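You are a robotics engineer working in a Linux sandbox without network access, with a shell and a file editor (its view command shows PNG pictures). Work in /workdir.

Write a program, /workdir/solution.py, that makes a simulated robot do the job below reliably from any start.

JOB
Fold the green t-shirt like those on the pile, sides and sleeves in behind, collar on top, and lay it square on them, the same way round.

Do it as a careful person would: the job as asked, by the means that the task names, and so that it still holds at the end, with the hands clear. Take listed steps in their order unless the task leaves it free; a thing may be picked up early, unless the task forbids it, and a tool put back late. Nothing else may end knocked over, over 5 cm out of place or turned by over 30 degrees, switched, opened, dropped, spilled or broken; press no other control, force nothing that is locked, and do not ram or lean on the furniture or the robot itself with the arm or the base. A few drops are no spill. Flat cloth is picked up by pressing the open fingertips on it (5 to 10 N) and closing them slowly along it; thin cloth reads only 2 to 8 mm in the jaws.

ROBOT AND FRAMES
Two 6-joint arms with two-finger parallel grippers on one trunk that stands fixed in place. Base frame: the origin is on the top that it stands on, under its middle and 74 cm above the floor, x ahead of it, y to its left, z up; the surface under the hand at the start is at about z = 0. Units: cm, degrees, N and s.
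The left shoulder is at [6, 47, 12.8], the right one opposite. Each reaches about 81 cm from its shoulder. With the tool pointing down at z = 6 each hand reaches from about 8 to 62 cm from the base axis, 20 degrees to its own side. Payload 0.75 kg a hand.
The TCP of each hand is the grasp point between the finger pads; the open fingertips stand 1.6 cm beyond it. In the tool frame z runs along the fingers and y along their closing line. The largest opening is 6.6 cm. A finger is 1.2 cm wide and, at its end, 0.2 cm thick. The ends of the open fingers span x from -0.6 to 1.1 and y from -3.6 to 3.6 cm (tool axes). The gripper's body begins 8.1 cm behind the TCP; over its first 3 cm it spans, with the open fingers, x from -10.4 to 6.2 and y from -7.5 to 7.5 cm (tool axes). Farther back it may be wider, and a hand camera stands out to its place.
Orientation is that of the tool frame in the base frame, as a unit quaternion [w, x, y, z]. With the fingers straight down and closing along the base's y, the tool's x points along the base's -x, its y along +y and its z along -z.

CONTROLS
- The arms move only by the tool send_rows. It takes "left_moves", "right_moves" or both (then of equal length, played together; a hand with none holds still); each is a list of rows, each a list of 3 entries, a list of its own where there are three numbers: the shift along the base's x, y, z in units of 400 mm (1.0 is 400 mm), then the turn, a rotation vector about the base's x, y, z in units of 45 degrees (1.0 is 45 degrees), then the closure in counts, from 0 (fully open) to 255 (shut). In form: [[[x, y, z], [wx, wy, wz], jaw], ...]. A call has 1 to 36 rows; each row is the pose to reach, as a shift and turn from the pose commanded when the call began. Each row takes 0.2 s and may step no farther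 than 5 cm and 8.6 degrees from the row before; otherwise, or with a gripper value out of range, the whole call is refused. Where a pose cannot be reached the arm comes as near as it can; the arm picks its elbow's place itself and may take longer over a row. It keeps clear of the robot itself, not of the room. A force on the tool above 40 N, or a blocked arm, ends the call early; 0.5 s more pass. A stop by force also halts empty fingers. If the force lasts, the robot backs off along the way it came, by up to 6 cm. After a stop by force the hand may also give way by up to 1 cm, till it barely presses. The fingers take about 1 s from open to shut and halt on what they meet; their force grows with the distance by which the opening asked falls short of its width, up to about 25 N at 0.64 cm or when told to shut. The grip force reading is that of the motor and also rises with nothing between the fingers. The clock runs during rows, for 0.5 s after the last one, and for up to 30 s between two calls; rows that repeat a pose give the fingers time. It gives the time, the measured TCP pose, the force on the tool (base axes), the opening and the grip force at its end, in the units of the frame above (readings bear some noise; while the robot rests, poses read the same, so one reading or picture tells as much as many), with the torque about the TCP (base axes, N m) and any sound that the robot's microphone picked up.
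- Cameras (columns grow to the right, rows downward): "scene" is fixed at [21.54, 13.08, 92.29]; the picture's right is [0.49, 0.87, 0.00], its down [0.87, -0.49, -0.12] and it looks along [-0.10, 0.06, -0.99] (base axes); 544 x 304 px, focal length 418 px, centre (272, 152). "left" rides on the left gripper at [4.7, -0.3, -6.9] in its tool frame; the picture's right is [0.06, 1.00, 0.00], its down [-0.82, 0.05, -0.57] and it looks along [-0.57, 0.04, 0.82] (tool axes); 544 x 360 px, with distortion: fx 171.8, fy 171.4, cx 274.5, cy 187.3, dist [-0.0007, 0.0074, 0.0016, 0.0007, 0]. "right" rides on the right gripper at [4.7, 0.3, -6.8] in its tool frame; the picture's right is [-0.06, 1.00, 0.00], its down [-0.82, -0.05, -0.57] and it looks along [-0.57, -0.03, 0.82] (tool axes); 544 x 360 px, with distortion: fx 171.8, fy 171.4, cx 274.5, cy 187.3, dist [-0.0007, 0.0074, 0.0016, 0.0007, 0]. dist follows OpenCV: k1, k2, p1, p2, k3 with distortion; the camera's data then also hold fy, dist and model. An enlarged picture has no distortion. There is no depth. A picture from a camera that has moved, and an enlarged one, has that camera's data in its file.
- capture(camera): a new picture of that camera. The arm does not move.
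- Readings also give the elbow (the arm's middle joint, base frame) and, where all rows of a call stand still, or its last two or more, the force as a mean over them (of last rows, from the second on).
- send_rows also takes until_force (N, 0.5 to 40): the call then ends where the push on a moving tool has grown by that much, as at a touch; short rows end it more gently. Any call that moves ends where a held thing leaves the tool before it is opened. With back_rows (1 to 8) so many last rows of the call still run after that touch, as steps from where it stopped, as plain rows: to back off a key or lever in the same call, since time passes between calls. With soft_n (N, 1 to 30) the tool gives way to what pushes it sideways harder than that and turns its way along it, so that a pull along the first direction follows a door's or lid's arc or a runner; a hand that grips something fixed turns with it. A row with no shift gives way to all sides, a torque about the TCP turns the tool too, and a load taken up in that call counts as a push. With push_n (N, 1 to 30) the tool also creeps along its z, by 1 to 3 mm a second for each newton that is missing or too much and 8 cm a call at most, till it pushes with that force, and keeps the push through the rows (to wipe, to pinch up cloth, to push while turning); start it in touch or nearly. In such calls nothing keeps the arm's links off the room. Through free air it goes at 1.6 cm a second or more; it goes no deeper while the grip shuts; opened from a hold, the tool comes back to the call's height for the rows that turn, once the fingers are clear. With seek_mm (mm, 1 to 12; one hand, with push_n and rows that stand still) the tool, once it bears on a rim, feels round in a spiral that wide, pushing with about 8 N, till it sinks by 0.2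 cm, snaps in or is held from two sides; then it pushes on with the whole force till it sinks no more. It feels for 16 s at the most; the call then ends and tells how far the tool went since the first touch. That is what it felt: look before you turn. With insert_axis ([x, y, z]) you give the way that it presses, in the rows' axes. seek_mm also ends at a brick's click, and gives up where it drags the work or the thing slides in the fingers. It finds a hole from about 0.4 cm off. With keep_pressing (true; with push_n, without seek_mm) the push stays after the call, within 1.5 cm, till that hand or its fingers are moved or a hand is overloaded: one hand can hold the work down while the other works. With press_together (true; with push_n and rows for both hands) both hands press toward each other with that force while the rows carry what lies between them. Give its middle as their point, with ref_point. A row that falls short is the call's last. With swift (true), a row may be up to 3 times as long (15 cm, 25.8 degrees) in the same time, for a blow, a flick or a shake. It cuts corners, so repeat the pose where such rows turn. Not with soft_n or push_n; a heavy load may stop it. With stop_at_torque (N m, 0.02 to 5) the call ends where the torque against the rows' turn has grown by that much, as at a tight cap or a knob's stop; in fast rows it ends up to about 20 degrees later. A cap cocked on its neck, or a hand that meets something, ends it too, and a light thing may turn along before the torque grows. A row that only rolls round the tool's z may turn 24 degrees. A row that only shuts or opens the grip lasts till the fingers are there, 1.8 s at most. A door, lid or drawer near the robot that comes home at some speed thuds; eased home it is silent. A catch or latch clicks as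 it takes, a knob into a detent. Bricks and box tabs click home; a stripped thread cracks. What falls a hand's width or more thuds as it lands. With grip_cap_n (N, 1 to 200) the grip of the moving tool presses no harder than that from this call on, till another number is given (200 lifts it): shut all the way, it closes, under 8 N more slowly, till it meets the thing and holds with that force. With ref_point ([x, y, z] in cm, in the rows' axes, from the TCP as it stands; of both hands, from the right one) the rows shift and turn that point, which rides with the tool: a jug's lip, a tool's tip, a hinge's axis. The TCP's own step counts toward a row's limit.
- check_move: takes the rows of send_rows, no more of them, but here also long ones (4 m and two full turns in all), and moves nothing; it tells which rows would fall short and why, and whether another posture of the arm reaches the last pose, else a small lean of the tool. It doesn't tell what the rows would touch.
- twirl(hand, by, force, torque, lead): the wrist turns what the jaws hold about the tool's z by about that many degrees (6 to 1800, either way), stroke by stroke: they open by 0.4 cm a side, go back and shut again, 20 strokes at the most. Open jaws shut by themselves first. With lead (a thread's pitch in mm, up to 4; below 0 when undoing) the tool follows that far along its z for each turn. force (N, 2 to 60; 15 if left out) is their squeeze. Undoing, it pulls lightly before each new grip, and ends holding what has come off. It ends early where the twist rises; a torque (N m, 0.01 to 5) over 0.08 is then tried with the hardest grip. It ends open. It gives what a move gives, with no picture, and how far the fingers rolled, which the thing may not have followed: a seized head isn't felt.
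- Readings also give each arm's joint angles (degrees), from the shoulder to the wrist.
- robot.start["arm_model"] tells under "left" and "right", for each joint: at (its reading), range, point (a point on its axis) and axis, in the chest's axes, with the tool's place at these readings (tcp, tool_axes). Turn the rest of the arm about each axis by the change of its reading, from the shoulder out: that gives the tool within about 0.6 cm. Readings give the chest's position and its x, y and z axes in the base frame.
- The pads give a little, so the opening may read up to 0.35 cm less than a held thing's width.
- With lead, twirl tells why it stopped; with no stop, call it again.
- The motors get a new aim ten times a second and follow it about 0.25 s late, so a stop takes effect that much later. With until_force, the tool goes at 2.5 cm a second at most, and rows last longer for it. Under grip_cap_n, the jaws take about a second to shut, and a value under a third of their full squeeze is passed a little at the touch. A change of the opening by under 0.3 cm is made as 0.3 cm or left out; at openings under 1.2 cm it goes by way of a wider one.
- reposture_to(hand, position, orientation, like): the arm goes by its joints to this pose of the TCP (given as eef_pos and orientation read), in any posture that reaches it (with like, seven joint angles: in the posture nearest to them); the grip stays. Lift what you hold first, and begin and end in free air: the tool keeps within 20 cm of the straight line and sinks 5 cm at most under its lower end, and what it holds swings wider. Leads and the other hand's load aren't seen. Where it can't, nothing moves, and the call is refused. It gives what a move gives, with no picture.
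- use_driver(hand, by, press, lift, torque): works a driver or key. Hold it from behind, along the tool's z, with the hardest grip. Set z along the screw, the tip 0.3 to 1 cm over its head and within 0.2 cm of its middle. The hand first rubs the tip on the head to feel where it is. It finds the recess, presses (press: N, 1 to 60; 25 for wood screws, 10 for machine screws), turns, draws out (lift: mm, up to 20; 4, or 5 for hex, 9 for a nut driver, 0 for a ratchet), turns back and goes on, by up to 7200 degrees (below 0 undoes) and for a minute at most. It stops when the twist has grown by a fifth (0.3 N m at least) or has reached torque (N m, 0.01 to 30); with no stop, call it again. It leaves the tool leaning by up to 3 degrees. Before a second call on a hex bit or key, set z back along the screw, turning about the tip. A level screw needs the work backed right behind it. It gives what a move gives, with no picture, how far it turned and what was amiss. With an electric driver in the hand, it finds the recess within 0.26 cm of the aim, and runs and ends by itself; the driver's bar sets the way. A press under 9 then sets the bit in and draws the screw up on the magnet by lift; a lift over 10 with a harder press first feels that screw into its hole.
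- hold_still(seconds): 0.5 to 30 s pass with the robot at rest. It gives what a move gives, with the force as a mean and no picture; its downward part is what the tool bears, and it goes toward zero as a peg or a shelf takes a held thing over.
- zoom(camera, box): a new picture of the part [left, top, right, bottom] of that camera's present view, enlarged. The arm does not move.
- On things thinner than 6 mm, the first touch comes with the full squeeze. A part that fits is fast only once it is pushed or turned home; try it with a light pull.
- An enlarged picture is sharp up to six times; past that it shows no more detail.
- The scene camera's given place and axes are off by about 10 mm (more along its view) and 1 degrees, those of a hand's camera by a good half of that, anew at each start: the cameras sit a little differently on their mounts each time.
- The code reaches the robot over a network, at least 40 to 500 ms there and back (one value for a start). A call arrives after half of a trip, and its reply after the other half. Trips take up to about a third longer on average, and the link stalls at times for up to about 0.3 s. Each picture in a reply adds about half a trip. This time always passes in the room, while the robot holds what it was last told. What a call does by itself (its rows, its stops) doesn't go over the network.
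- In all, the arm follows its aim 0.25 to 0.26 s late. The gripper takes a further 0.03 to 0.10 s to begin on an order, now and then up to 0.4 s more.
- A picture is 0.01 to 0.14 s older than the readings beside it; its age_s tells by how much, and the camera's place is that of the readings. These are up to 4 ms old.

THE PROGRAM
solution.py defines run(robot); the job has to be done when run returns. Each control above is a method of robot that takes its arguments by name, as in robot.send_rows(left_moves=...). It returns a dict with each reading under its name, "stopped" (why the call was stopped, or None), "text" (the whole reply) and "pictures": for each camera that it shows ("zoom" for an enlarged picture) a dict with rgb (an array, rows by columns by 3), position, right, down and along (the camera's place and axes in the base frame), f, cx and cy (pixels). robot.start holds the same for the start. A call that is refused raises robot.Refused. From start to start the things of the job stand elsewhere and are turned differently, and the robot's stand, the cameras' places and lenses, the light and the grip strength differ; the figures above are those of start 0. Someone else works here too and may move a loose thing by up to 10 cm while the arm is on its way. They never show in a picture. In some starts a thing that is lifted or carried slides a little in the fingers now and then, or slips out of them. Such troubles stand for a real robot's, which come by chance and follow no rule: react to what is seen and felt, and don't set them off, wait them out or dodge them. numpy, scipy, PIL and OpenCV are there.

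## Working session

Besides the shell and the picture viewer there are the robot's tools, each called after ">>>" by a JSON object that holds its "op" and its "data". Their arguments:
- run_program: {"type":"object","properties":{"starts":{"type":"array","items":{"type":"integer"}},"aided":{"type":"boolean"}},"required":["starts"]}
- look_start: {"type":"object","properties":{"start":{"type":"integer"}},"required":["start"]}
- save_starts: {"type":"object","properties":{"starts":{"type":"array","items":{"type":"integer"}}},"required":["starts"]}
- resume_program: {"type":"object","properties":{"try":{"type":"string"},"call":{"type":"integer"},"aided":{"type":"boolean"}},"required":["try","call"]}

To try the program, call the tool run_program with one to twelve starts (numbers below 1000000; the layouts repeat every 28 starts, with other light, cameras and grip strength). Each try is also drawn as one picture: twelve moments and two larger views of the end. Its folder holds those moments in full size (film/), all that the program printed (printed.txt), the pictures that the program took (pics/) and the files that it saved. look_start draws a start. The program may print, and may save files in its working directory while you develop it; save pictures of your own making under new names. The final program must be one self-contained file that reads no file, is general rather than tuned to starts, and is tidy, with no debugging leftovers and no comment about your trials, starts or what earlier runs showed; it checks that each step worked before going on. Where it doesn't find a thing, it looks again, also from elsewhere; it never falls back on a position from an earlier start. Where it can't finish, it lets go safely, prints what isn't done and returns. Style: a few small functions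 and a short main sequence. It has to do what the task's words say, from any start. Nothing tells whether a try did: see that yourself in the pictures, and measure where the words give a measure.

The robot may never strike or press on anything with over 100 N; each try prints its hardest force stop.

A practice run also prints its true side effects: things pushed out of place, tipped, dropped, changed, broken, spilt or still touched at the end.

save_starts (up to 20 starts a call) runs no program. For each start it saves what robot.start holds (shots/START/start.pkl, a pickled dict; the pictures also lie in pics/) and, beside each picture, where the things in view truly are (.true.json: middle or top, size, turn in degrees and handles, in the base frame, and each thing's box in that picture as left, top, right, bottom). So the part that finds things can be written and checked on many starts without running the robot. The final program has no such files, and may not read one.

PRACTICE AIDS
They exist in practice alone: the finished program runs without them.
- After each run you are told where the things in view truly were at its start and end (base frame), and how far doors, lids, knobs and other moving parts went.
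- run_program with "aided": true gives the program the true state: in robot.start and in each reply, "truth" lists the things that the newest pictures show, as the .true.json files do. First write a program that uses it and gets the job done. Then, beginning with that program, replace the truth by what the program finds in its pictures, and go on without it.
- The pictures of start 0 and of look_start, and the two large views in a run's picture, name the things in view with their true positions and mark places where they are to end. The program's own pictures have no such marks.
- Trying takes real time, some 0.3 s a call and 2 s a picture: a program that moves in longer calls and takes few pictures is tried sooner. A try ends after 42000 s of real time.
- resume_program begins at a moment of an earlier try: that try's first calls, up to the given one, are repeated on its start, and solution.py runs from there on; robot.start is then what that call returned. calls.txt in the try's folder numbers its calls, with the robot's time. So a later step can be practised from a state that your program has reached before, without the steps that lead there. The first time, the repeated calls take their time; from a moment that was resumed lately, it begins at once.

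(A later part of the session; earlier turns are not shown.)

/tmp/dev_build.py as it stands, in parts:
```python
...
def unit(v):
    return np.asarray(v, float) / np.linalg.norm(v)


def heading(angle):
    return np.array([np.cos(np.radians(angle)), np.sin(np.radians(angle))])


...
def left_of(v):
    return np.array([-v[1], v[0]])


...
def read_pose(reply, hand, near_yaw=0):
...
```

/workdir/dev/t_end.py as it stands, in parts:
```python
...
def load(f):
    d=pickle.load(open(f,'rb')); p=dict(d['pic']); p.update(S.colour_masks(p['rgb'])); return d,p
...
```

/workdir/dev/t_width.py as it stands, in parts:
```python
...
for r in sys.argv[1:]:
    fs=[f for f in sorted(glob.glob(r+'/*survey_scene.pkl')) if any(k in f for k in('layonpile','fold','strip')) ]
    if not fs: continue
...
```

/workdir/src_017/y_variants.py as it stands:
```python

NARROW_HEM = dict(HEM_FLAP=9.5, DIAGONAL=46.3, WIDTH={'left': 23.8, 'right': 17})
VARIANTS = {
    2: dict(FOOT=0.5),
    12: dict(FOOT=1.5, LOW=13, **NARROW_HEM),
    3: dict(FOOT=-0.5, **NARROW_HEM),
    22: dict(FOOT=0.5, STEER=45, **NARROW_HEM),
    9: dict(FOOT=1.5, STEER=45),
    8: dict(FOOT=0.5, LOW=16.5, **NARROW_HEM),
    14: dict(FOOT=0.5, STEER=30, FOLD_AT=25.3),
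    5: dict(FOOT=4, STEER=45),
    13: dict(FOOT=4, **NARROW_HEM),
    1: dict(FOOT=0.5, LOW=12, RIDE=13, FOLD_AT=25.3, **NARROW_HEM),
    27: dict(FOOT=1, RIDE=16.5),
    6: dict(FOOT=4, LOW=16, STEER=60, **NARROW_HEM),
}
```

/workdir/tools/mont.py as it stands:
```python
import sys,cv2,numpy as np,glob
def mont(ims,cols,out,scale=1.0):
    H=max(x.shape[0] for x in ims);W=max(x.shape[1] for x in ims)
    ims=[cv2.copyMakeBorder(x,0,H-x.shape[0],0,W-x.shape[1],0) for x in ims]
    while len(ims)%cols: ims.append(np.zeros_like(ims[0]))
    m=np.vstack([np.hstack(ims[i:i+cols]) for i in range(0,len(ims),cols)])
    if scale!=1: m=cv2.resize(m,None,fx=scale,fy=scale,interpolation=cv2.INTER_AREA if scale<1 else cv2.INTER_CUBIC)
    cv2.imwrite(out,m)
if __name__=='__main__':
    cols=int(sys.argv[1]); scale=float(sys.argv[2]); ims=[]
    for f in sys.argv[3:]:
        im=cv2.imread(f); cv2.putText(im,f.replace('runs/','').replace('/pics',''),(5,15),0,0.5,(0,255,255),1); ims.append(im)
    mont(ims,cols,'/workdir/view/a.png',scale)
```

View /workdir/view/a.png

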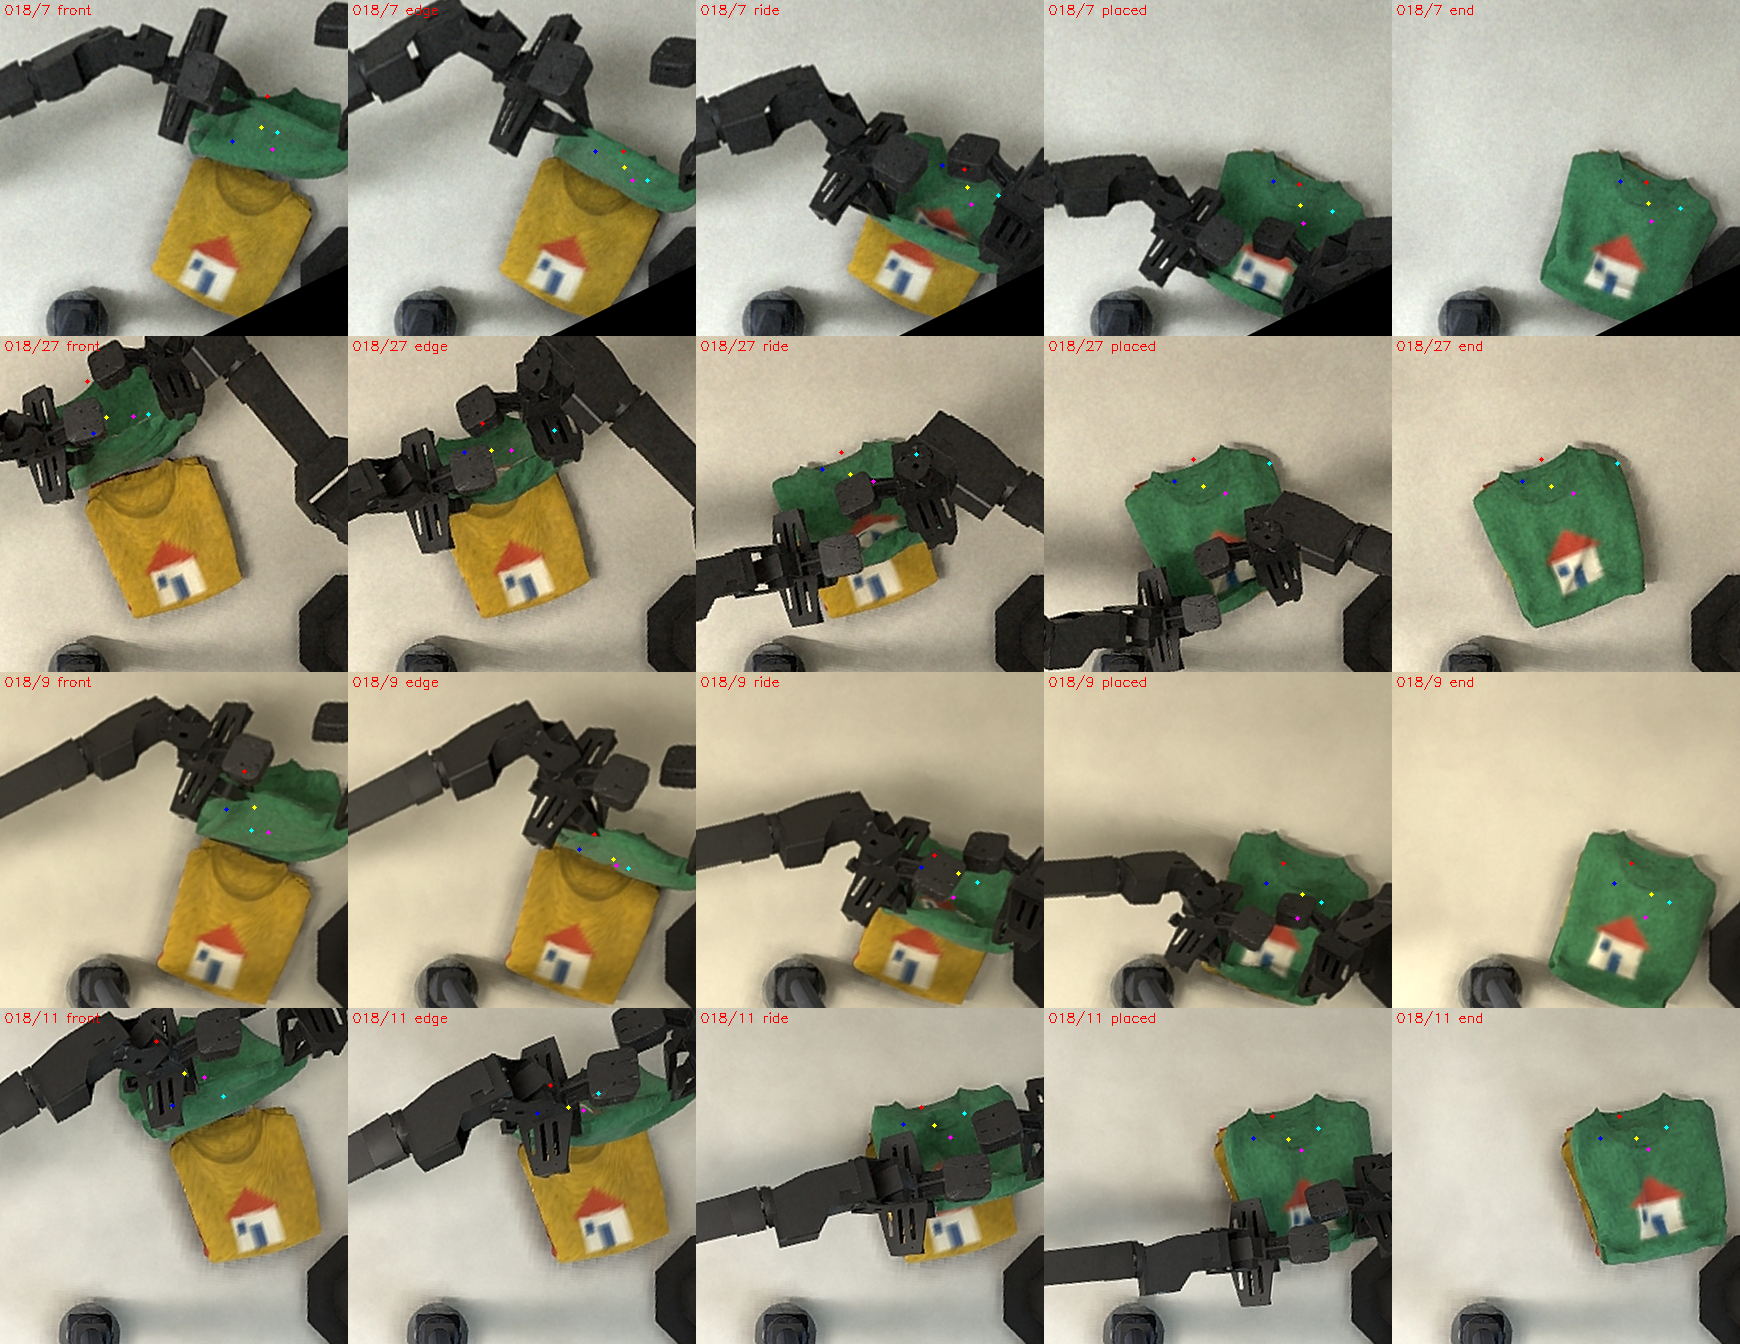

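```bash
cd /workdir; cat > dev/t_track.py <<'EOF'
import sys,pickle,glob,numpy as np,importlib.util
spec=importlib.util.spec_from_file_location('s','/tmp/dev_build.py'); S=importlib.util.module_from_spec(spec); spec.loader.exec_module(S)
def thing(d,n): return ([x for x in d['truth'] or [] if n in x['name']] or [None])[0]
for r in sys.argv[2:]:
    y=[y for y in (thing(pickle.load(open(f,'rb')),'yellow') for f in sorted(glob.glob(r+'/*survey_scene.pkl'))[::-1]) if y][0]
    c=np.array(y['centre'][:2]); up=S.heading(y['yaw']+90); lf=S.left_of(up)
    loc=lambda q:np.round([(np.array(q[:2])-c)@up,(np.array(q[:2])-c)@lf,q[2]],1).tolist()
    print(r,c,y['yaw']+90)
    for st in sys.argv[1].split(','):
      for f in sorted(glob.glob(f'{r}/*_{st}_scene.pkl')):
        d=pickle.load(open(f,'rb')); g=thing(d,'green'); yy=thing(d,'yellow')
        L,R=(loc(S.read_pose(d['reading'],h)[:3]) for h in S.HANDS)
        print(f'  {st:7s} L',L,'R',R,'neck',loc(g['neck']),'hem',loc(g['own_corners'][0]),loc(g['own_corners'][1]),'sl',loc(g['own_corners'][3]),loc(g['own_corners'][2]),'Y',yy and (loc(yy['centre'])[:2],yy['yaw']-y['yaw']))
EOF
python3 dev/t_track.py front,edge,ride,placed runs/018_start{36,14,10} | tr -d ','; ls runs/017_start2/*scene.pkl | tail -8; python3 dev/t_track.py flipped,front,edge,ride,placed,end runs/017_start2 | tr -d ','; sed -i "s/if any(k in f for k in('layonpile','fold','strip'))/if any(k in f for k in('layonpile','takestrip'))/" dev/t_width.py; python3 dev/t_width.py runs/018_start{0,7,27,36,9,11,10,14}
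```

```text
runs/018_start36 [ 20.5 -24.1] -3.0
  front   L [14.0 5.7 14.6] R [14.3 -6.1 14.9] neck [26.0 1.6 0.2] hem [17.2 9.1 0.1] [19.6 -2.7 0.1] sl [15.2 0.8 0.4] [17.9 1.8 0.5] Y ([0.0 0.0] 0.0)
  edge    L [6.6 5.0 20.1] R [6.6 -6.6 20.1] neck [16.1 -3.3 0.2] hem [15.2 4.6 1.7] [12.6 -10.1 1.8] sl [12.2 -3.1 4.3] [13.0 -3.5 3.3] Y ([0.0 0.0] 0.0)
  ride    L [-3.3 5.7 14.7] R [-3.4 -6.5 15.3] neck [12.8 -3.1 1.7] hem [12.1 3.3 3.9] [9.1 -11.1 2.5] sl [7.5 -3.7 4.7] [9.3 -4.6 4.0] Y ([-2.7 -0.2] -8.0)
  placed  L [-10.4 5.8 6.0] R [-10.6 -6.3 5.3] neck [9.9 -3.1 3.2] hem [8.9 3.6 5.6] [6.8 -11.3 4.9] sl [4.5 -3.6 4.8] [6.5 -4.7 4.9] Y ([-2.7 -0.2] -8.0)
runs/018_start14 [ 21.9 -15.9] -29.0
  front   L [13.6 6.9 14.7] R [13.7 -6.2 14.4] neck [19.1 9.7 0.2] hem [8.2 11.4 0.8] [14.2 5.5 2.5] sl [12.6 3.9 5.6] [13.9 7.8 2.6] Y ([0.4 -0.7] -8.0)
  edge    L [6.4 6.8 19.9] R [5.9 -6.7 19.6] neck [16.5 0.4 0.2] hem [8.9 9.6 2.5] [10.9 -3.3 4.3] sl [9.5 0.2 5.6] [13.0 1.3 3.5] Y ([0.4 -0.7] -8.0)
  ride    L [-3.9 6.9 15.6] R [-3.5 -6.4 14.8] neck [14.1 0.6 1.8] hem [8.5 9.5 3.6] [7.5 -6.5 4.4] sl [6.4 -0.6 4.7] [9.8 0.7 4.3] Y ([0.4 -0.7] -8.0)
  placed  L [-11.3 7.1 5.4] R [-11.1 -6.3 5.6] neck [10.9 1.2 4.3] hem [6.7 9.6 4.1] [4.6 -6.1 4.9] sl [4.2 -0.8 4.9] [6.2 0.9 4.4] Y ([0.4 -0.7] -8.0)
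runs/018_start10 [ 22.5 -10.2] 2.0
  front   L [14.1 6.1 11.8] R [13.6 -5.4 11.4] neck [25.8 6.2 0.2] hem [17.7 9.4 0.1] [14.7 6.2 0.1] sl [19.1 -0.9 0.1] [19.9 5.0 0.3] Y ([0.0 0.0] 0.0)
  edge    L [6.2 5.4 18.0] R [6.0 -5.5 17.0] neck [18.9 -1.2 0.2] hem [15.3 4.2 0.6] [15.1 -1.4 0.2] sl [14.0 -4.4 4.6] [14.9 0.3 3.3] Y ([0.0 0.0] 0.0)
  ride    L [-3.3 6.2 15.5] R [-3.6 -5.3 15.3] neck [12.9 -2.3 4.2] hem [9.8 2.9 5.1] [10.9 -4.1 5.6] sl [5.9 -5.4 6.1] [7.8 -0.8 5.3] Y ([0.0 0.0] 0.0)
  placed  L [-10.2 6.4 5.7] R [-10.5 -4.9 5.5] neck [11.3 -3.3 4.9] hem [9.1 2.4 5.3] [9.5 -4.8 5.8] sl [4.2 -6.0 6.0] [6.4 -1.3 5.7] Y ([0.0 0.0] 0.0)
runs/017_start2/047_layonpile.survey_scene.pkl
runs/017_start2/048_layonpile.survey_scene.pkl
runs/017_start2/068_lifted_scene.pkl
runs/017_start2/070_flipped_scene.pkl
runs/017_start2/072_front_scene.pkl
runs/017_start2/074_ride_scene.pkl
runs/017_start2/077_placed_scene.pkl
runs/017_start2/082_end_scene.pkl
runs/017_start2 [ 13.8 -23. ] 10.0
  flipped L [24.4 40.5 15.6] R [24.8 29.4 17.4] neck [37.3 34.3 0.2] hem [27.3 36.4 0.1] [28.4 32.1 0.1] sl [30.1 31.3 0.7] [30.8 34.4 0.4] Y ([0.0 0.0] 0.0)
  front   L [14.1 6.9 14.8] R [14.5 -4.1 16.5] neck [26.0 0.8 0.2] hem [15.6 2.4 0.2] [17.5 -2.1 0.2] sl [18.8 -2.8 1.1] [19.4 0.3 0.4] Y ([0.0 0.0] 0.0)
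  ride    L [1.0 6.4 16.9] R [1.1 -4.7 20.2] neck [13.3 -5.8 0.5] hem [11.5 -1.2 2.6] [7.7 -6.8 3.3] sl [7.8 -6.4 3.6] [8.5 -4.7 3.6] Y ([-4.7 0.8] -13.0)
  placed  L [-10.5 6.4 5.9] R [-10.8 -5.0 5.7] neck [9.9 -3.5 2.2] hem [8.2 0.5 4.9] [5.8 -5.9 5.2] sl [5.5 -5.2 5.4] [5.9 -3.5 5.5] Y ([-4.8 0.9] -14.0)
  end     L [28.9 71.3 23.5] R [21.8 -28.0 18.7] neck [9.9 -3.5 2.2] hem [8.2 0.5 4.9] [5.9 -5.8 5.2] sl [5.6 -5.2 5.4] [6.0 -3.5 5.5] Y ([-4.7 0.8] -14.0)
runs/018_start0 the shirt is partly hidden
018_start7   len 47.6 widths [np.float64(20.1), np.float64(20.5), np.float64(20.3), np.float64(19.0), np.float64(18.3)] neck pts [ 5.9 -5.4] neck off 0.4 A,B side 9.7 10.4 house 0.3 -16.5 turn 3 out 0.3
018_start27  len 48.1 widths [np.float64(21.0), np.float64(20.7), np.float64(20.7), np.float64(19.2), np.float64(18.7)] neck pts [ 5.3 -6. ] neck off -0.0 A,B side 10.5 10.5 house -0.3 -17.3 turn 0 out 0.7
018_start36  len 45.9 widths [np.float64(20.4), np.float64(19.9), np.float64(19.5), np.float64(19.1), np.float64(19.3)] neck pts [ 5.4 -5.6] neck off 0.3 A,B side 9.9 10.5 house -0.3 -16.6 turn 1 out 1.3
018_start9   len 47.4 widths [np.float64(19.9), np.float64(19.9), np.float64(19.9), np.float64(19.3), np.float64(18.4)] neck pts [ 5.4 -5.6] neck off 0.0 A,B side 9.9 10.0 house 0.3 -16.9 turn -2 out 0.4
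018_start11  len 46.9 widths [np.float64(19.8), np.float64(20.2), np.float64(20.4), np.float64(19.6), np.float64(20.1)] neck pts [ 5.8 -5.5] neck off 0.5 A,B side 9.4 10.4 house 0.3 -16.7 turn 3 out 1.5
018_start10  len 47.0 widths [np.float64(19.4), np.float64(19.6), np.float64(19.2), np.float64(18.1), np.float64(17.4)] neck pts [ 5.2 -5.9] neck off 0.0 A,B side 9.7 9.7 house 0.0 -17.0 turn -2 out 0.6
runs/018_start14 the shirt is partly hidden
```

```bash
cd /workdir; python3 - <<'EOF'
import pickle,glob,json
d=pickle.load(open(glob.glob('runs/018_start36/*_end_scene.pkl')[0],'rb'))
for t in d['truth']: print(json.dumps(t)[:900])
EOF
ls runs/018_start36/film | tail; K=6 BOX=-2,54,-44,14 python3 dev/t_seq.py view/a.png front,edge,ride,placed,end runs/018_start{36,14,10}
```

```text
{"name": "green t-shirt", "centre": [18.7, -25.8, 5.2], "corners": [[9.3, -14.1, 6.7], [6.1, -32.3, 6.5], [26.2, -40.4, 2.2], [31.5, -16.1, 4.8]], "top_z": 7.8, "own_corners": [[29.6, -21.0, 5.4], [26.7, -35.7, 4.8], [26.7, -29.1, 4.8], [24.8, -28.0, 4.6]], "lies_open": 0.3, "neck": [30.1, -27.7, 3.1]}
{"name": "folded red t-shirt", "centre": [21.4, -25.3, 1.0], "size": [21.5, 24.4, 2.1], "yaw": -96.0, "tilt": 0, "foot_top_z": [-0.2, 2.2]}
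{"name": "folded yellow t-shirt", "centre": [17.8, -24.2, 3.1], "size": [21.5, 24.4, 2.1], "yaw": -101.0, "tilt": 0, "foot_top_z": [2.1, 4.1]}
02_37s.png
03_60s.png
04_78s.png
05_92s.png
06_115s.png
07_147s.png
08_177s.png
09_205s.png
10_237s.png
11_250s.png
```

View /workdir/view/a.png

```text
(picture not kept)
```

```bash
cd /workdir; cat > dev/t_flaps.py <<'EOF'
"""sleeve and hem tips across the hands' axis, relative to the neck, at each stage"""
import sys,pickle,glob,numpy as np,importlib.util
spec=importlib.util.spec_from_file_location('s','/tmp/dev_build.py'); S=importlib.util.module_from_spec(spec); spec.loader.exec_module(S)
def thing(d,n): return ([x for x in d['truth'] or [] if n in x['name']] or [None])[0]
for r in sys.argv[2:]:
    print(r)
    f=[f for f in sorted(glob.glob(r+'/*survey_scene.pkl')) if 'layonpile' in f or 'takestrip' in f][-1]
    for st,f in [('strip',f)]+[(st,f) for st in sys.argv[1].split(',') for f in sorted(glob.glob(f'{r}/*_{st}_scene.pkl'))]:
        d=pickle.load(open(f,'rb')); g=thing(d,'green'); oc=np.array(g['own_corners']); n=np.array(g['neck'])
        if st=='strip': up=S.unit(n[:2]-oc[:2,:2].mean(0)); lf=S.left_of(up); mid=n[:2]
        else:
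            L,R=(S.read_pose(d['reading'],h)[:3] for h in S.HANDS); lf=S.unit((L-R)[:2]); up=-S.left_of(lf); mid=(L+R)[:2]/2
        a=(oc[:,:2]-n[:2])@up; b=(oc[:,:2]-n[:2])@lf
        print(f'  {st:8s} neck {(n[:2]-mid)@lf:5.1f} | slA {a[3]:5.1f} {b[3]:5.1f} z{oc[3,2]:4.1f} | slB {a[2]:5.1f} {b[2]:5.1f} z{oc[2,2]:4.1f} | overlap {b[2]-b[3]:5.1f} | hemA {a[0]:5.1f} {b[0]:5.1f} hemB {a[1]:5.1f} {b[1]:5.1f} gap {b[0]-b[1]:5.1f}')
EOF
python3 dev/t_flaps.py lifted,flipped,front,edge,ride,placed runs/018_start{0,7,27,36,9,11,10,14} runs/017_start{1,3,9,12}
```

```text
runs/018_start0
  strip    neck   0.0 | slA  -9.7  -5.9 z 0.1 | slB  -8.9   4.2 z 0.5 | overlap  10.2 | hemA -45.8   3.3 hemB -46.9  -3.3 gap   6.5
  flipped  neck   2.4 | slA  -7.6  -3.2 z 0.3 | slB  -6.1   0.1 z 0.1 | overlap   3.3 | hemA  -9.5   2.1 hemB -11.0  -5.6 gap   7.7
  front    neck   4.5 | slA  -7.0  -4.3 z 0.3 | slB  -5.7  -0.9 z 0.3 | overlap   3.4 | hemA  -9.8   1.0 hemB -10.2  -5.5 gap   6.5
  edge     neck   0.5 | slA  -4.8  -2.9 z 3.8 | slB  -3.9   0.1 z 2.5 | overlap   3.0 | hemA  -4.0   3.3 hemB  -2.4  -5.5 gap   8.8
  ride     neck  -0.6 | slA  -5.6  -2.4 z 4.7 | slB  -3.8   0.5 z 4.9 | overlap   2.9 | hemA  -2.4   3.4 hemB  -2.1  -5.3 gap   8.7
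  placed   neck  -1.6 | slA  -6.0  -2.2 z 4.7 | slB  -4.3   0.4 z 5.0 | overlap   2.6 | hemA  -2.6   3.6 hemB  -2.9  -5.4 gap   9.1
runs/018_start7
  strip    neck   0.0 | slA -10.3  -7.0 z 0.1 | slB  -7.4   3.6 z 0.5 | overlap  10.6 | hemA -46.3   1.5 hemB -45.9  -1.5 gap   2.9
  flipped  neck   2.6 | slA  -7.7  -4.2 z 0.5 | slB  -5.1  -0.3 z 0.1 | overlap   3.9 | hemA  -8.5   2.0 hemB  -7.2  -4.3 gap   6.3
  front    neck   4.8 | slA  -7.9  -4.2 z 0.6 | slB  -5.3  -1.1 z 0.1 | overlap   3.1 | hemA  -9.2   2.5 hemB  -5.0  -4.0 gap   6.5
  edge     neck   1.0 | slA  -3.6  -3.6 z 4.6 | slB  -2.3  -1.3 z 3.0 | overlap   2.2 | hemA  -2.3   4.1 hemB  -2.5  -5.8 gap   9.9
  ride     neck  -0.6 | slA  -4.9  -3.4 z 5.4 | slB  -2.4  -1.6 z 4.7 | overlap   1.7 | hemA  -0.8   3.8 hemB  -1.7  -6.9 gap  10.7
  placed   neck   0.3 | slA  -5.7  -3.3 z 5.8 | slB  -3.2  -1.7 z 5.2 | overlap   1.7 | hemA  -1.4   4.1 hemB  -1.9  -6.9 gap  11.0
runs/018_start27
  strip    neck   0.0 | slA  -9.4  -5.0 z 0.1 | slB  -8.3   5.0 z 0.5 | overlap  10.0 | hemA -46.2   2.2 hemB -46.0  -2.2 gap   4.4
  flipped  neck   2.2 | slA  -8.5  -3.8 z 0.6 | slB  -7.0  -0.1 z 0.1 | overlap   3.7 | hemA  -8.1   3.4 hemB  -8.4  -6.8 gap  10.2
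  front    neck   2.2 | slA  -8.3  -4.8 z 0.7 | slB  -6.8  -0.7 z 0.1 | overlap   4.1 | hemA  -8.3   2.4 hemB  -9.0  -7.3 gap   9.8
  edge     neck  -2.4 | slA  -6.1  -2.5 z 4.6 | slB  -4.7   0.4 z 2.4 | overlap   3.0 | hemA  -3.3   4.7 hemB  -5.9 -10.5 gap  15.2
  ride     neck  -1.5 | slA  -6.3  -3.3 z 4.8 | slB  -3.9  -0.3 z 4.7 | overlap   3.1 | hemA  -1.5   4.0 hemB  -4.6 -11.7 gap  15.7
  placed   neck  -1.5 | slA  -7.2  -3.1 z 4.7 | slB  -4.7  -0.1 z 4.7 | overlap   3.0 | hemA  -2.4   4.2 hemB  -4.9 -11.7 gap  15.9
runs/018_start36
  strip    neck   0.0 | slA -10.2  -5.8 z 0.1 | slB  -7.2   4.0 z 0.5 | overlap   9.7 | hemA -44.1   3.0 hemB -43.1  -3.0 gap   6.1
  flipped  neck   1.9 | slA  -9.7  -2.4 z 0.9 | slB  -7.2   0.3 z 0.4 | overlap   2.8 | hemA  -8.9   4.5 hemB  -6.0  -5.2 gap   9.7
  front    neck   1.5 | slA -10.8  -0.5 z 0.4 | slB  -8.0   0.5 z 0.5 | overlap   1.0 | hemA  -8.5   7.7 hemB  -6.5  -4.1 gap  11.8
  edge     neck  -2.5 | slA  -3.9   0.2 z 4.3 | slB  -3.1  -0.3 z 3.3 | overlap  -0.5 | hemA  -0.9   7.9 hemB  -3.4  -6.8 gap  14.7
  ride     neck  -2.7 | slA  -5.3  -0.6 z 4.7 | slB  -3.5  -1.5 z 4.0 | overlap  -0.9 | hemA  -0.6   6.5 hemB  -3.7  -8.0 gap  14.5
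  placed   neck  -2.5 | slA  -5.4  -0.6 z 4.8 | slB  -3.4  -1.6 z 4.9 | overlap  -1.1 | hemA  -1.1   6.6 hemB  -2.9  -8.2 gap  14.9
runs/018_start9
  strip    neck   0.0 | slA  -9.2  -6.4 z 0.1 | slB  -7.3   3.5 z 0.5 | overlap   9.9 | hemA -43.9   2.1 hemB -44.1  -2.1 gap   4.3
  flipped  neck   4.2 | slA  -7.5  -6.7 z 1.0 | slB  -4.9  -3.2 z 0.1 | overlap   3.5 | hemA  -7.4   0.3 hemB  -9.3  -5.3 gap   5.7
  front    neck   3.2 | slA  -8.4  -6.9 z 0.7 | slB  -5.1  -3.4 z 0.1 | overlap   3.5 | hemA  -6.9   0.9 hemB  -9.0  -4.1 gap   5.0
  edge     neck   0.7 | slA  -3.5  -5.3 z 6.2 | slB  -2.9  -4.5 z 2.5 | overlap   0.9 | hemA  -3.3   1.5 hemB  -3.3  -7.4 gap   8.9
  ride     neck  -0.6 | slA  -5.7  -5.1 z 6.0 | slB  -1.6  -4.7 z 4.2 | overlap   0.4 | hemA  -2.7   1.5 hemB  -2.1  -8.1 gap   9.6
  placed   neck  -0.7 | slA  -7.8  -5.2 z 6.2 | slB  -3.7  -4.7 z 4.5 | overlap   0.5 | hemA  -4.2   1.6 hemB  -4.0  -8.2 gap   9.8
runs/018_start11
  strip    neck   0.0 | slA -11.1  -6.6 z 0.1 | slB  -9.0   3.4 z 0.5 | overlap  10.0 | hemA -45.9   4.2 hemB -46.6  -4.2 gap   8.5
  flipped  neck   3.4 | slA  -9.0  -4.0 z 0.4 | slB  -7.3  -1.8 z 0.1 | overlap   2.1 | hemA -10.6   2.6 hemB -12.1  -6.8 gap   9.4
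  front    neck   5.8 | slA  -8.2  -5.7 z 0.3 | slB  -6.5  -2.7 z 0.1 | overlap   2.9 | hemA -11.1   0.8 hemB -12.2  -7.8 gap   8.6
  edge     neck   1.0 | slA  -5.6  -3.9 z 4.2 | slB  -4.4  -1.6 z 2.3 | overlap   2.3 | hemA  -3.6   3.6 hemB  -3.8  -7.0 gap  10.7
  ride     neck  -1.3 | slA  -6.2  -3.2 z 4.7 | slB  -3.6  -1.3 z 4.7 | overlap   1.9 | hemA  -1.9   3.8 hemB  -2.9  -6.5 gap  10.3
  placed   neck  -0.5 | slA  -6.7  -3.3 z 4.7 | slB  -4.4  -1.7 z 4.8 | overlap   1.7 | hemA  -2.8   3.9 hemB  -3.9  -7.1 gap  11.0
runs/018_start10
  strip    neck   0.0 | slA  -9.2  -5.9 z 0.1 | slB  -9.1   6.0 z 0.7 | overlap  11.9 | hemA -45.5   2.0 hemB -47.4  -2.0 gap   3.9
  flipped  neck  -0.4 | slA  -8.7  -4.8 z 1.6 | slB  -6.5   1.5 z 0.1 | overlap   6.2 | hemA  -8.0   4.4 hemB -13.4  -2.0 gap   6.4
  front    neck   6.4 | slA  -6.4  -7.4 z 0.1 | slB  -5.9  -1.5 z 0.3 | overlap   5.9 | hemA  -8.2   2.8 hemB -11.1  -0.5 gap   3.3
  edge     neck  -0.9 | slA  -4.9  -3.3 z 4.6 | slB  -4.0   1.4 z 3.3 | overlap   4.7 | hemA  -3.7   5.3 hemB  -3.8  -0.3 gap   5.6
  ride     neck  -2.3 | slA  -6.9  -3.3 z 6.1 | slB  -5.2   1.3 z 5.3 | overlap   4.7 | hemA  -3.3   5.0 hemB  -2.0  -1.9 gap   6.9
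  placed   neck  -3.5 | slA  -7.0  -2.9 z 6.0 | slB  -5.0   1.9 z 5.7 | overlap   4.8 | hemA  -2.3   5.6 hemB  -1.7  -1.6 gap   7.2
runs/018_start14
  strip    neck   0.0 | slA  -9.2  -5.9 z 0.1 | slB  -6.8   4.0 z 0.5 | overlap   9.9 | hemA -44.2   1.8 hemB -42.6  -1.8 gap   3.6
  flipped  neck   5.1 | slA -10.3  -6.6 z 1.6 | slB  -7.0  -1.8 z 0.1 | overlap   4.8 | hemA  -7.8   2.3 hemB  -7.0 -10.1 gap  12.4
  front    neck   9.3 | slA  -6.5  -5.8 z 5.6 | slB  -5.2  -1.8 z 2.6 | overlap   3.9 | hemA -10.9   1.8 hemB  -4.9  -4.2 gap   5.9
  edge     neck   0.8 | slA  -7.0  -0.5 z 5.6 | slB  -3.5   0.7 z 3.5 | overlap   1.2 | hemA  -8.0   8.8 hemB  -5.4  -4.0 gap  12.8
  ride     neck  -0.1 | slA  -7.7  -1.0 z 4.7 | slB  -4.3   0.2 z 4.3 | overlap   1.2 | hemA  -5.3   9.1 hemB  -6.8  -6.9 gap  16.0
  placed   neck   0.6 | slA  -6.7  -1.9 z 4.9 | slB  -4.6  -0.2 z 4.4 | overlap   1.7 | hemA  -4.1   8.4 hemB  -6.3  -7.3 gap  15.6
runs/017_start1
  strip    neck   0.0 | slA -10.4  -4.8 z 0.4 | slB  -7.4   4.4 z 0.5 | overlap   9.3 | hemA -45.8   1.4 hemB -45.3  -1.4 gap   2.8
  lifted   neck  -4.0 | slA -11.9  -0.7 z 0.8 | slB  -5.6   6.5 z 0.7 | overlap   7.1 | hemA -16.5   6.6 hemB -16.4   3.2 gap   3.4
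  flipped  neck  -1.6 | slA  -9.8  -3.6 z 0.9 | slB  -6.6   4.1 z 0.9 | overlap   7.6 | hemA -11.3   3.9 hemB -12.1  -1.1 gap   5.0
  front    neck   0.3 | slA  -9.2  -5.3 z 0.8 | slB  -7.3   2.8 z 0.8 | overlap   8.0 | hemA -11.4   2.2 hemB -12.2  -2.9 gap   5.1
  ride     neck  -1.3 | slA  -7.0  -4.5 z 6.0 | slB  -4.4   3.3 z 5.3 | overlap   7.8 | hemA  -3.9   3.9 hemB  -4.9  -3.4 gap   7.3
  placed   neck  -1.4 | slA  -9.1  -4.3 z 5.4 | slB  -6.3   3.6 z 5.5 | overlap   7.8 | hemA  -5.6   4.2 hemB  -6.7  -3.2 gap   7.5
runs/017_start3
  strip    neck   0.0 | slA  -9.5  -5.5 z 0.1 | slB  -7.3   3.7 z 0.6 | overlap   9.2 | hemA -46.0   1.0 hemB -45.5  -1.0 gap   1.9
  lifted   neck  -0.0 | slA -12.2  -3.1 z 0.1 | slB  -7.2   4.5 z 0.8 | overlap   7.6 | hemA -17.6   4.2 hemB -17.7   1.2 gap   2.9
  flipped  neck  -1.3 | slA  -6.7  -1.0 z 1.0 | slB  -6.1   3.1 z 1.1 | overlap   4.2 | hemA  -7.3   5.2 hemB  -7.0   0.7 gap   4.4
  front    neck  -3.1 | slA  -7.3  -0.9 z 1.0 | slB  -6.6   3.2 z 1.1 | overlap   4.1 | hemA  -6.6   6.1 hemB  -7.0   0.9 gap   5.2
  ride     neck  -4.5 | slA  -2.6  -0.7 z 5.7 | slB  -2.1   3.1 z 5.4 | overlap   3.8 | hemA   0.1   6.0 hemB  -1.7   0.8 gap   5.2
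  placed   neck  -1.4 | slA  -5.7  -1.2 z 6.1 | slB  -5.7   2.6 z 5.7 | overlap   3.8 | hemA  -3.4   5.7 hemB  -4.8   0.3 gap   5.4
runs/017_start9
  strip    neck   0.0 | slA  -9.6  -5.2 z 0.1 | slB  -7.7  -0.1 z 0.5 | overlap   5.1 | hemA -45.5   4.2 hemB -46.5  -4.2 gap   8.4
  lifted   neck  -0.0 | slA -11.5  -3.5 z 0.4 | slB  -8.4   0.5 z 0.7 | overlap   4.1 | hemA -15.7   5.9 hemB -19.3  -3.6 gap   9.5
  flipped  neck   0.1 | slA -10.0  -3.9 z 0.6 | slB  -7.5  -3.1 z 0.1 | overlap   0.8 | hemA  -8.2   4.8 hemB -14.3  -3.5 gap   8.4
  front    neck  -1.2 | slA  -8.8  -3.2 z 1.2 | slB  -9.0  -4.6 z 0.3 | overlap  -1.4 | hemA  -5.7   5.8 hemB -11.3  -0.7 gap   6.5
  ride     neck  -3.8 | slA  -4.8  -2.2 z 6.7 | slB  -6.2  -3.9 z 4.5 | overlap  -1.7 | hemA  -1.7   6.0 hemB  -3.7  -1.5 gap   7.5
  placed   neck  -1.9 | slA  -7.1  -2.5 z 6.7 | slB  -5.7  -5.2 z 4.9 | overlap  -2.7 | hemA  -4.0   5.6 hemB  -3.6  -2.4 gap   8.0
runs/017_start12
  strip    neck   0.0 | slA  -9.3  -5.8 z 0.1 | slB  -8.0   3.3 z 0.5 | overlap   9.1 | hemA -45.9   2.6 hemB -45.7  -2.6 gap   5.3
  lifted   neck  -1.1 | slA -11.9  -3.0 z 0.1 | slB  -7.5   4.7 z 1.3 | overlap   7.7 | hemA -16.6   5.2 hemB -17.2  -0.3 gap   5.4
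  flipped  neck  -1.1 | slA  -7.8  -3.6 z 0.1 | slB  -6.6   2.0 z 0.5 | overlap   5.6 | hemA -11.7   3.4 hemB -11.6  -2.3 gap   5.7
  front    neck  -1.5 | slA  -8.0  -4.2 z 0.1 | slB  -6.6   1.6 z 0.5 | overlap   5.7 | hemA -11.7   2.7 hemB -11.6  -0.9 gap   3.6
  ride     neck  -5.7 | slA  -4.3  -2.5 z 6.2 | slB  -2.4   2.5 z 5.5 | overlap   5.1 | hemA  -0.0   4.6 hemB  -2.7  -3.8 gap   8.4
  placed   neck  -3.3 | slA  -6.7  -3.0 z 6.0 | slB  -5.3   2.2 z 5.5 | overlap   5.1 | hemA  -2.8   4.1 hemB  -3.7  -3.9 gap   8.0
```

```bash
cd /workdir; cat src_017/y_variants.py | tail -12; grep -n -A22 '^def carry' src_017/e_steps.py; for s in 0 7 10 11 9; do tail -1 runs/018_start$s/log.txt | cut -c1-60; done; grep -h 'carry' runs/018_start{0,7,11}/log.txt | sed -E 's/F=\[[^]]*\]//g; s/, /,/g' | cut -c1-230
```

```text
    12: dict(FOOT=1.5, LOW=13, **NARROW_HEM),
    3: dict(FOOT=-0.5, **NARROW_HEM),
    22: dict(FOOT=0.5, STEER=45, **NARROW_HEM),
    9: dict(FOOT=1.5, STEER=45),
    8: dict(FOOT=0.5, LOW=16.5, **NARROW_HEM),
    14: dict(FOOT=0.5, STEER=30, FOLD_AT=25.3),
    5: dict(FOOT=4, STEER=45),
    13: dict(FOOT=4, **NARROW_HEM),
    1: dict(FOOT=0.5, LOW=12, RIDE=13, FOLD_AT=25.3, **NARROW_HEM),
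    27: dict(FOOT=1, RIDE=16.5),
    6: dict(FOOT=4, LOW=16, STEER=60, **NARROW_HEM),
}
132:def carry(arms, grips, drops, strip, pile):
133-    """Lifts the middle of the strip, rolls the hem half under and draws both halves onto the pile.
134-
135-    Their ends stay on the ground all the way, as the side folds would spring open in the air.
136-    """
137-    hang = SHIRT_LENGTH - FOLD_AT - WIDE / 2
138-    at, over = line(grips, strip.up), line(drops, pile.up)
139-    out, front = PEEL_X - np.mean([p[0] for p in grips.values()]), FOLD_BACK + pile.length / 2 + 2
140-    arms.move(at(0.35 * out, 9), at(out, hang - max(FOOT, 3)), trust=1)
141-    arms.move(at(out - 2, hang - max(FOOT, 2.5)), trust=0.5)
142-    snap(arms, 'scene', 'lifted') #DBG
143-    arms.move(at(out - 6, hang - FOOT, 4.6), at(out - 10, hang - FOOT, 4.6), at(out - 14, LOW), trust=0)
144-    snap(arms, 'scene', 'flipped') #DBG
145-    start, goal = at(out - 14, LOW), over(front, LOW - PILE_TOP - 1)
146-    way = [dict(step=3, **{h: start[h] + share * (goal[h] - start[h]) for h in HANDS}) for share in (0.3, 0.7, 1)]
147-    arms.move(*[turned(leg, share * STEER) for leg, share in zip(way, (1, 1, 0))], trust=0.5)
148-    snap(arms, 'scene', 'front') #DBG
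149-    arms.move(over(front - 9, RIDE - 1), over(hang - trail(hang, RIDE), RIDE - 1), trust=0.3)
150-    snap(arms, 'scene', 'ride') #DBG
151-    arms.move(over(hang + 0.5 - trail(hang, 8), 7), over(0.5, 1.5), over(0, 0.5, 2), trust=0.8)
152-    arms.move(over(0, 0.5))
153-
154-
#113 cap scene t=None real=2/8380
#125 cap scene t=None real=1/9051
#101 cap scene t=None real=3/7415
#101 cap scene t=None real=2/6845
#141 cap scene t=None real=1/9227
#97 layonpile.carry rows=9 t=232.6 real=125/7467 | l [44.3,23.2,16.4,-81.2,4.3,-27.7] err=[-0.6,0.2,-0.6,0.0,-1.3,0.8]  w=0.7 | r [47.3,10.4,16.8,98.8,11.9,46.7] err=[0.1,-0.2,1.7,-0.6,-0.9,-1.8]  w=0.7
#98 layonpile.carry rows=10 t=235.7 real=118/7585 | l [30.5,21.1,13.9,-81.2,4.3,-27.7] err=[0.4,0.2,0.8,0.0,-0.4,0.9]  w=0.7 | r [33.5,8.3,14.4,98.8,-4.3,27.7] err=[0.1,-0.1,-2.0,0.3,-0.5,-1.2]  w=0.7
#100 layonpile.carry rows=16 t=240.8 real=218/7827 | l [28.8,-22.3,14.0,-120.9,-8.4,-55.5] err=[-0.3,0.1,-0.2,0.1,-0.5,0.7]  w=0.68 | r [24.5,-34.7,14.0,61.1,-20.8,7.1] err=[0.2,0.2,0.0,0.5,1.5,0.7]  w=0.65
#102 layonpile.carry rows=4 t=243.5 real=89/7935 | l [21.2,-19.7,18.6,-120.9,-16.7,-45.7] err=[0.3,-0.6,0.1,0.6,0.1,1.0]  w=0.68 | r [16.9,-32.1,18.6,61.1,-20.8,7.1] err=[0.2,-0.4,-0.1,-0.0,0.5,-0.1]  w=0.65
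#104 layonpile.carry rows=5 t=246.3 real=79/8032 | l [12.5,-16.7,15.1,-120.9,-21.2,-31.5] err=[0.1,-0.0,0.4,-0.2,0.1,-0.2]  w=0.68 | r [8.2,-29.1,15.1,61.1,-20.8,7.1] err=[-0.1,-0.1,0.1,-0.1,0.1,-0.6]  w=0.65
#106 layonpile.carry rows=5 t=249.1 real=85/8132 | l [5.6,-14.3,5.6,-120.9,-21.2,-31.5] err=[0.2,0.5,-0.1,0.1,0.4,-0.9]  w=0.7 | r [1.3,-26.8,5.6,61.1,-20.8,7.1] err=[0.2,0.3,-0.2,-0.1,0.5,1.0]  w=0.65
#107 layonpile.carry rows=1 t=250.4 real=59/8191 | l [5.6,-14.3,5.6,-120.9,-21.2,-31.5] err=[0.2,0.3,0.5,-0.1,0.5,-0.6]  w=0.7 | r [1.3,-26.8,5.6,61.1,-20.8,7.1] err=[0.1,0.2,-0.2,-0.7,0.4,0.6]  w=0.65
#109 layonpile.carry rows=9 t=225.6 real=82/8542 | l [44.8,23.3,16.7,-81.6,4.1,-27.7] err=[-0.5,0.0,-0.7,-0.1,-1.2,0.4]  w=0.67 | r [46.9,10.5,17.1,98.4,11.6,46.6] err=[0.1,-0.3,1.4,-0.2,-1.2,-2.3]  w=0.57
#110 layonpile.carry rows=9 t=228.1 real=70/8612 | l [30.9,21.3,15.3,-81.6,4.1,-27.7] err=[0.4,0.2,0.8,-0.1,-0.3,0.9]  w=0.67 | r [33.0,8.5,15.7,98.4,-4.1,27.7] err=[-0.0,0.5,-0.8,0.2,-0.1,-0.3]  w=0.4
#112 layonpile.carry rows=18 t=232.5 real=121/8736 | l [29.0,-25.0,15.0,-126.9,-3.7,-64.2] err=[-0.4,0.0,-0.3,-0.3,-1.2,0.7]  w=0.63 | r [23.6,-36.8,15.0,55.1,-20.0,9.3] err=[0.2,0.0,-0.5,0.5,1.5,0.8]  w=0.4
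#114 layonpile.carry rows=6 t=234.6 real=56/8797 | l [21.8,-21.6,20.1,-126.9,-16.0,-53.1] err=[0.5,-0.6,-0.1,1.0,1.0,1.1]  w=0.63 | r [16.3,-33.4,20.1,55.1,-20.0,9.3] err=[-0.1,-0.4,-0.5,-0.1,0.1,-0.6]  w=0.4
#116 layonpile.carry rows=7 t=236.8 real=73/8873 | l [13.1,-17.6,15.1,-126.9,-23.9,-31.5] err=[0.0,0.3,-1.2,-0.4,-0.1,-0.9]  w=0.61 | r [7.7,-29.4,15.1,55.1,-20.0,9.3] err=[0.1,-0.0,0.6,0.2,0.4,-0.5]  w=0.4
#118 layonpile.carry rows=5 t=238.5 real=50/8927 | l [6.5,-14.5,5.6,-126.9,-24.4,-29.2] err=[0.2,0.4,0.6,0.1,0.0,0.1]  w=0.61 | r [1.0,-26.3,5.6,55.1,-20.0,9.3] err=[0.3,0.2,-0.2,-0.3,0.5,1.3]  w=0.4
#119 layonpile.carry rows=1 t=239.5 real=35/8962 | l [6.5,-14.5,5.6,-126.9,-24.4,-29.2] err=[0.1,0.3,0.6,0.2,0.1,-0.1]  w=0.61 | r [1.0,-26.3,5.6,55.1,-20.0,9.3] err=[0.2,0.2,-0.2,-0.5,0.3,1.1]  w=0.4
#85 layonpile.carry rows=9 t=164.7 real=125/6122 | l [45.5,23.0,16.9,-84.0,2.9,-27.8] err=[-0.4,0.1,-0.6,-0.1,-0.9,0.8]  w=0.62 | r [46.4,9.7,16.2,96.0,9.9,43.5] err=[-0.1,-0.3,1.5,-0.4,-1.2,-1.9]  w=0.58
#86 layonpile.carry rows=10 t=167.6 real=111/6233 | l [31.5,21.5,14.5,-84.0,2.9,-27.8] err=[0.3,0.2,0.8,0.2,-0.4,1.0]  w=0.62 | r [32.4,8.2,13.7,96.0,-2.9,27.8] err=[0.1,0.0,-1.1,0.0,-0.1,-1.0]  w=0.58
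#88 layonpile.carry rows=13 t=171.1 real=114/6354 | l [35.9,-15.5,14.0,-84.9,3.0,-40.8] err=[-0.2,0.3,-0.4,0.0,0.1,0.8]  w=0.62 | r [39.8,-28.2,14.0,97.1,-21.0,-6.5] err=[0.0,0.1,-1.3,-0.1,-0.2,1.7]  w=0.56
#90 layonpile.carry rows=4 t=173.0 real=62/6423 | l [28.3,-17.8,18.6,-84.9,2.8,-41.7] err=[0.2,-0.4,0.8,0.3,0.1,0.9]  w=0.62 | r [32.2,-30.5,18.6,97.1,-21.0,-6.5] err=[0.4,-0.0,0.4,0.3,-0.2,0.1]  w=0.56
#92 layonpile.carry rows=5 t=175.0 real=61/6490 | l [19.2,-20.6,15.1,-84.9,1.7,-39.2] err=[0.1,0.1,-0.4,-0.5,0.6,-1.1]  w=0.62 | r [23.1,-33.3,15.1,97.1,-21.0,-6.5] err=[-0.1,-0.1,0.3,0.3,0.6,-0.2]  w=0.56
#94 layonpile.carry rows=5 t=176.9 real=83/6579 | l [12.2,-22.8,5.6,-84.9,1.4,-38.0] err=[0.6,0.1,0.5,0.4,0.5,-0.8]  w=0.62 | r [16.1,-35.5,5.6,97.1,-21.0,-6.5] err=[-0.1,0.1,-0.2,0.1,1.2,0.9]  w=0.56
#95 layonpile.carry rows=1 t=177.8 real=54/6633 | l [12.2,-22.8,5.6,-84.9,1.4,-38.0] err=[0.5,0.1,0.4,0.3,0.7,-0.5]  w=0.64 | r [16.1,-35.5,5.6,97.1,-21.0,-6.5] err=[-0.2,0.1,-0.3,0.0,0.3,0.3]  w=0.58
```

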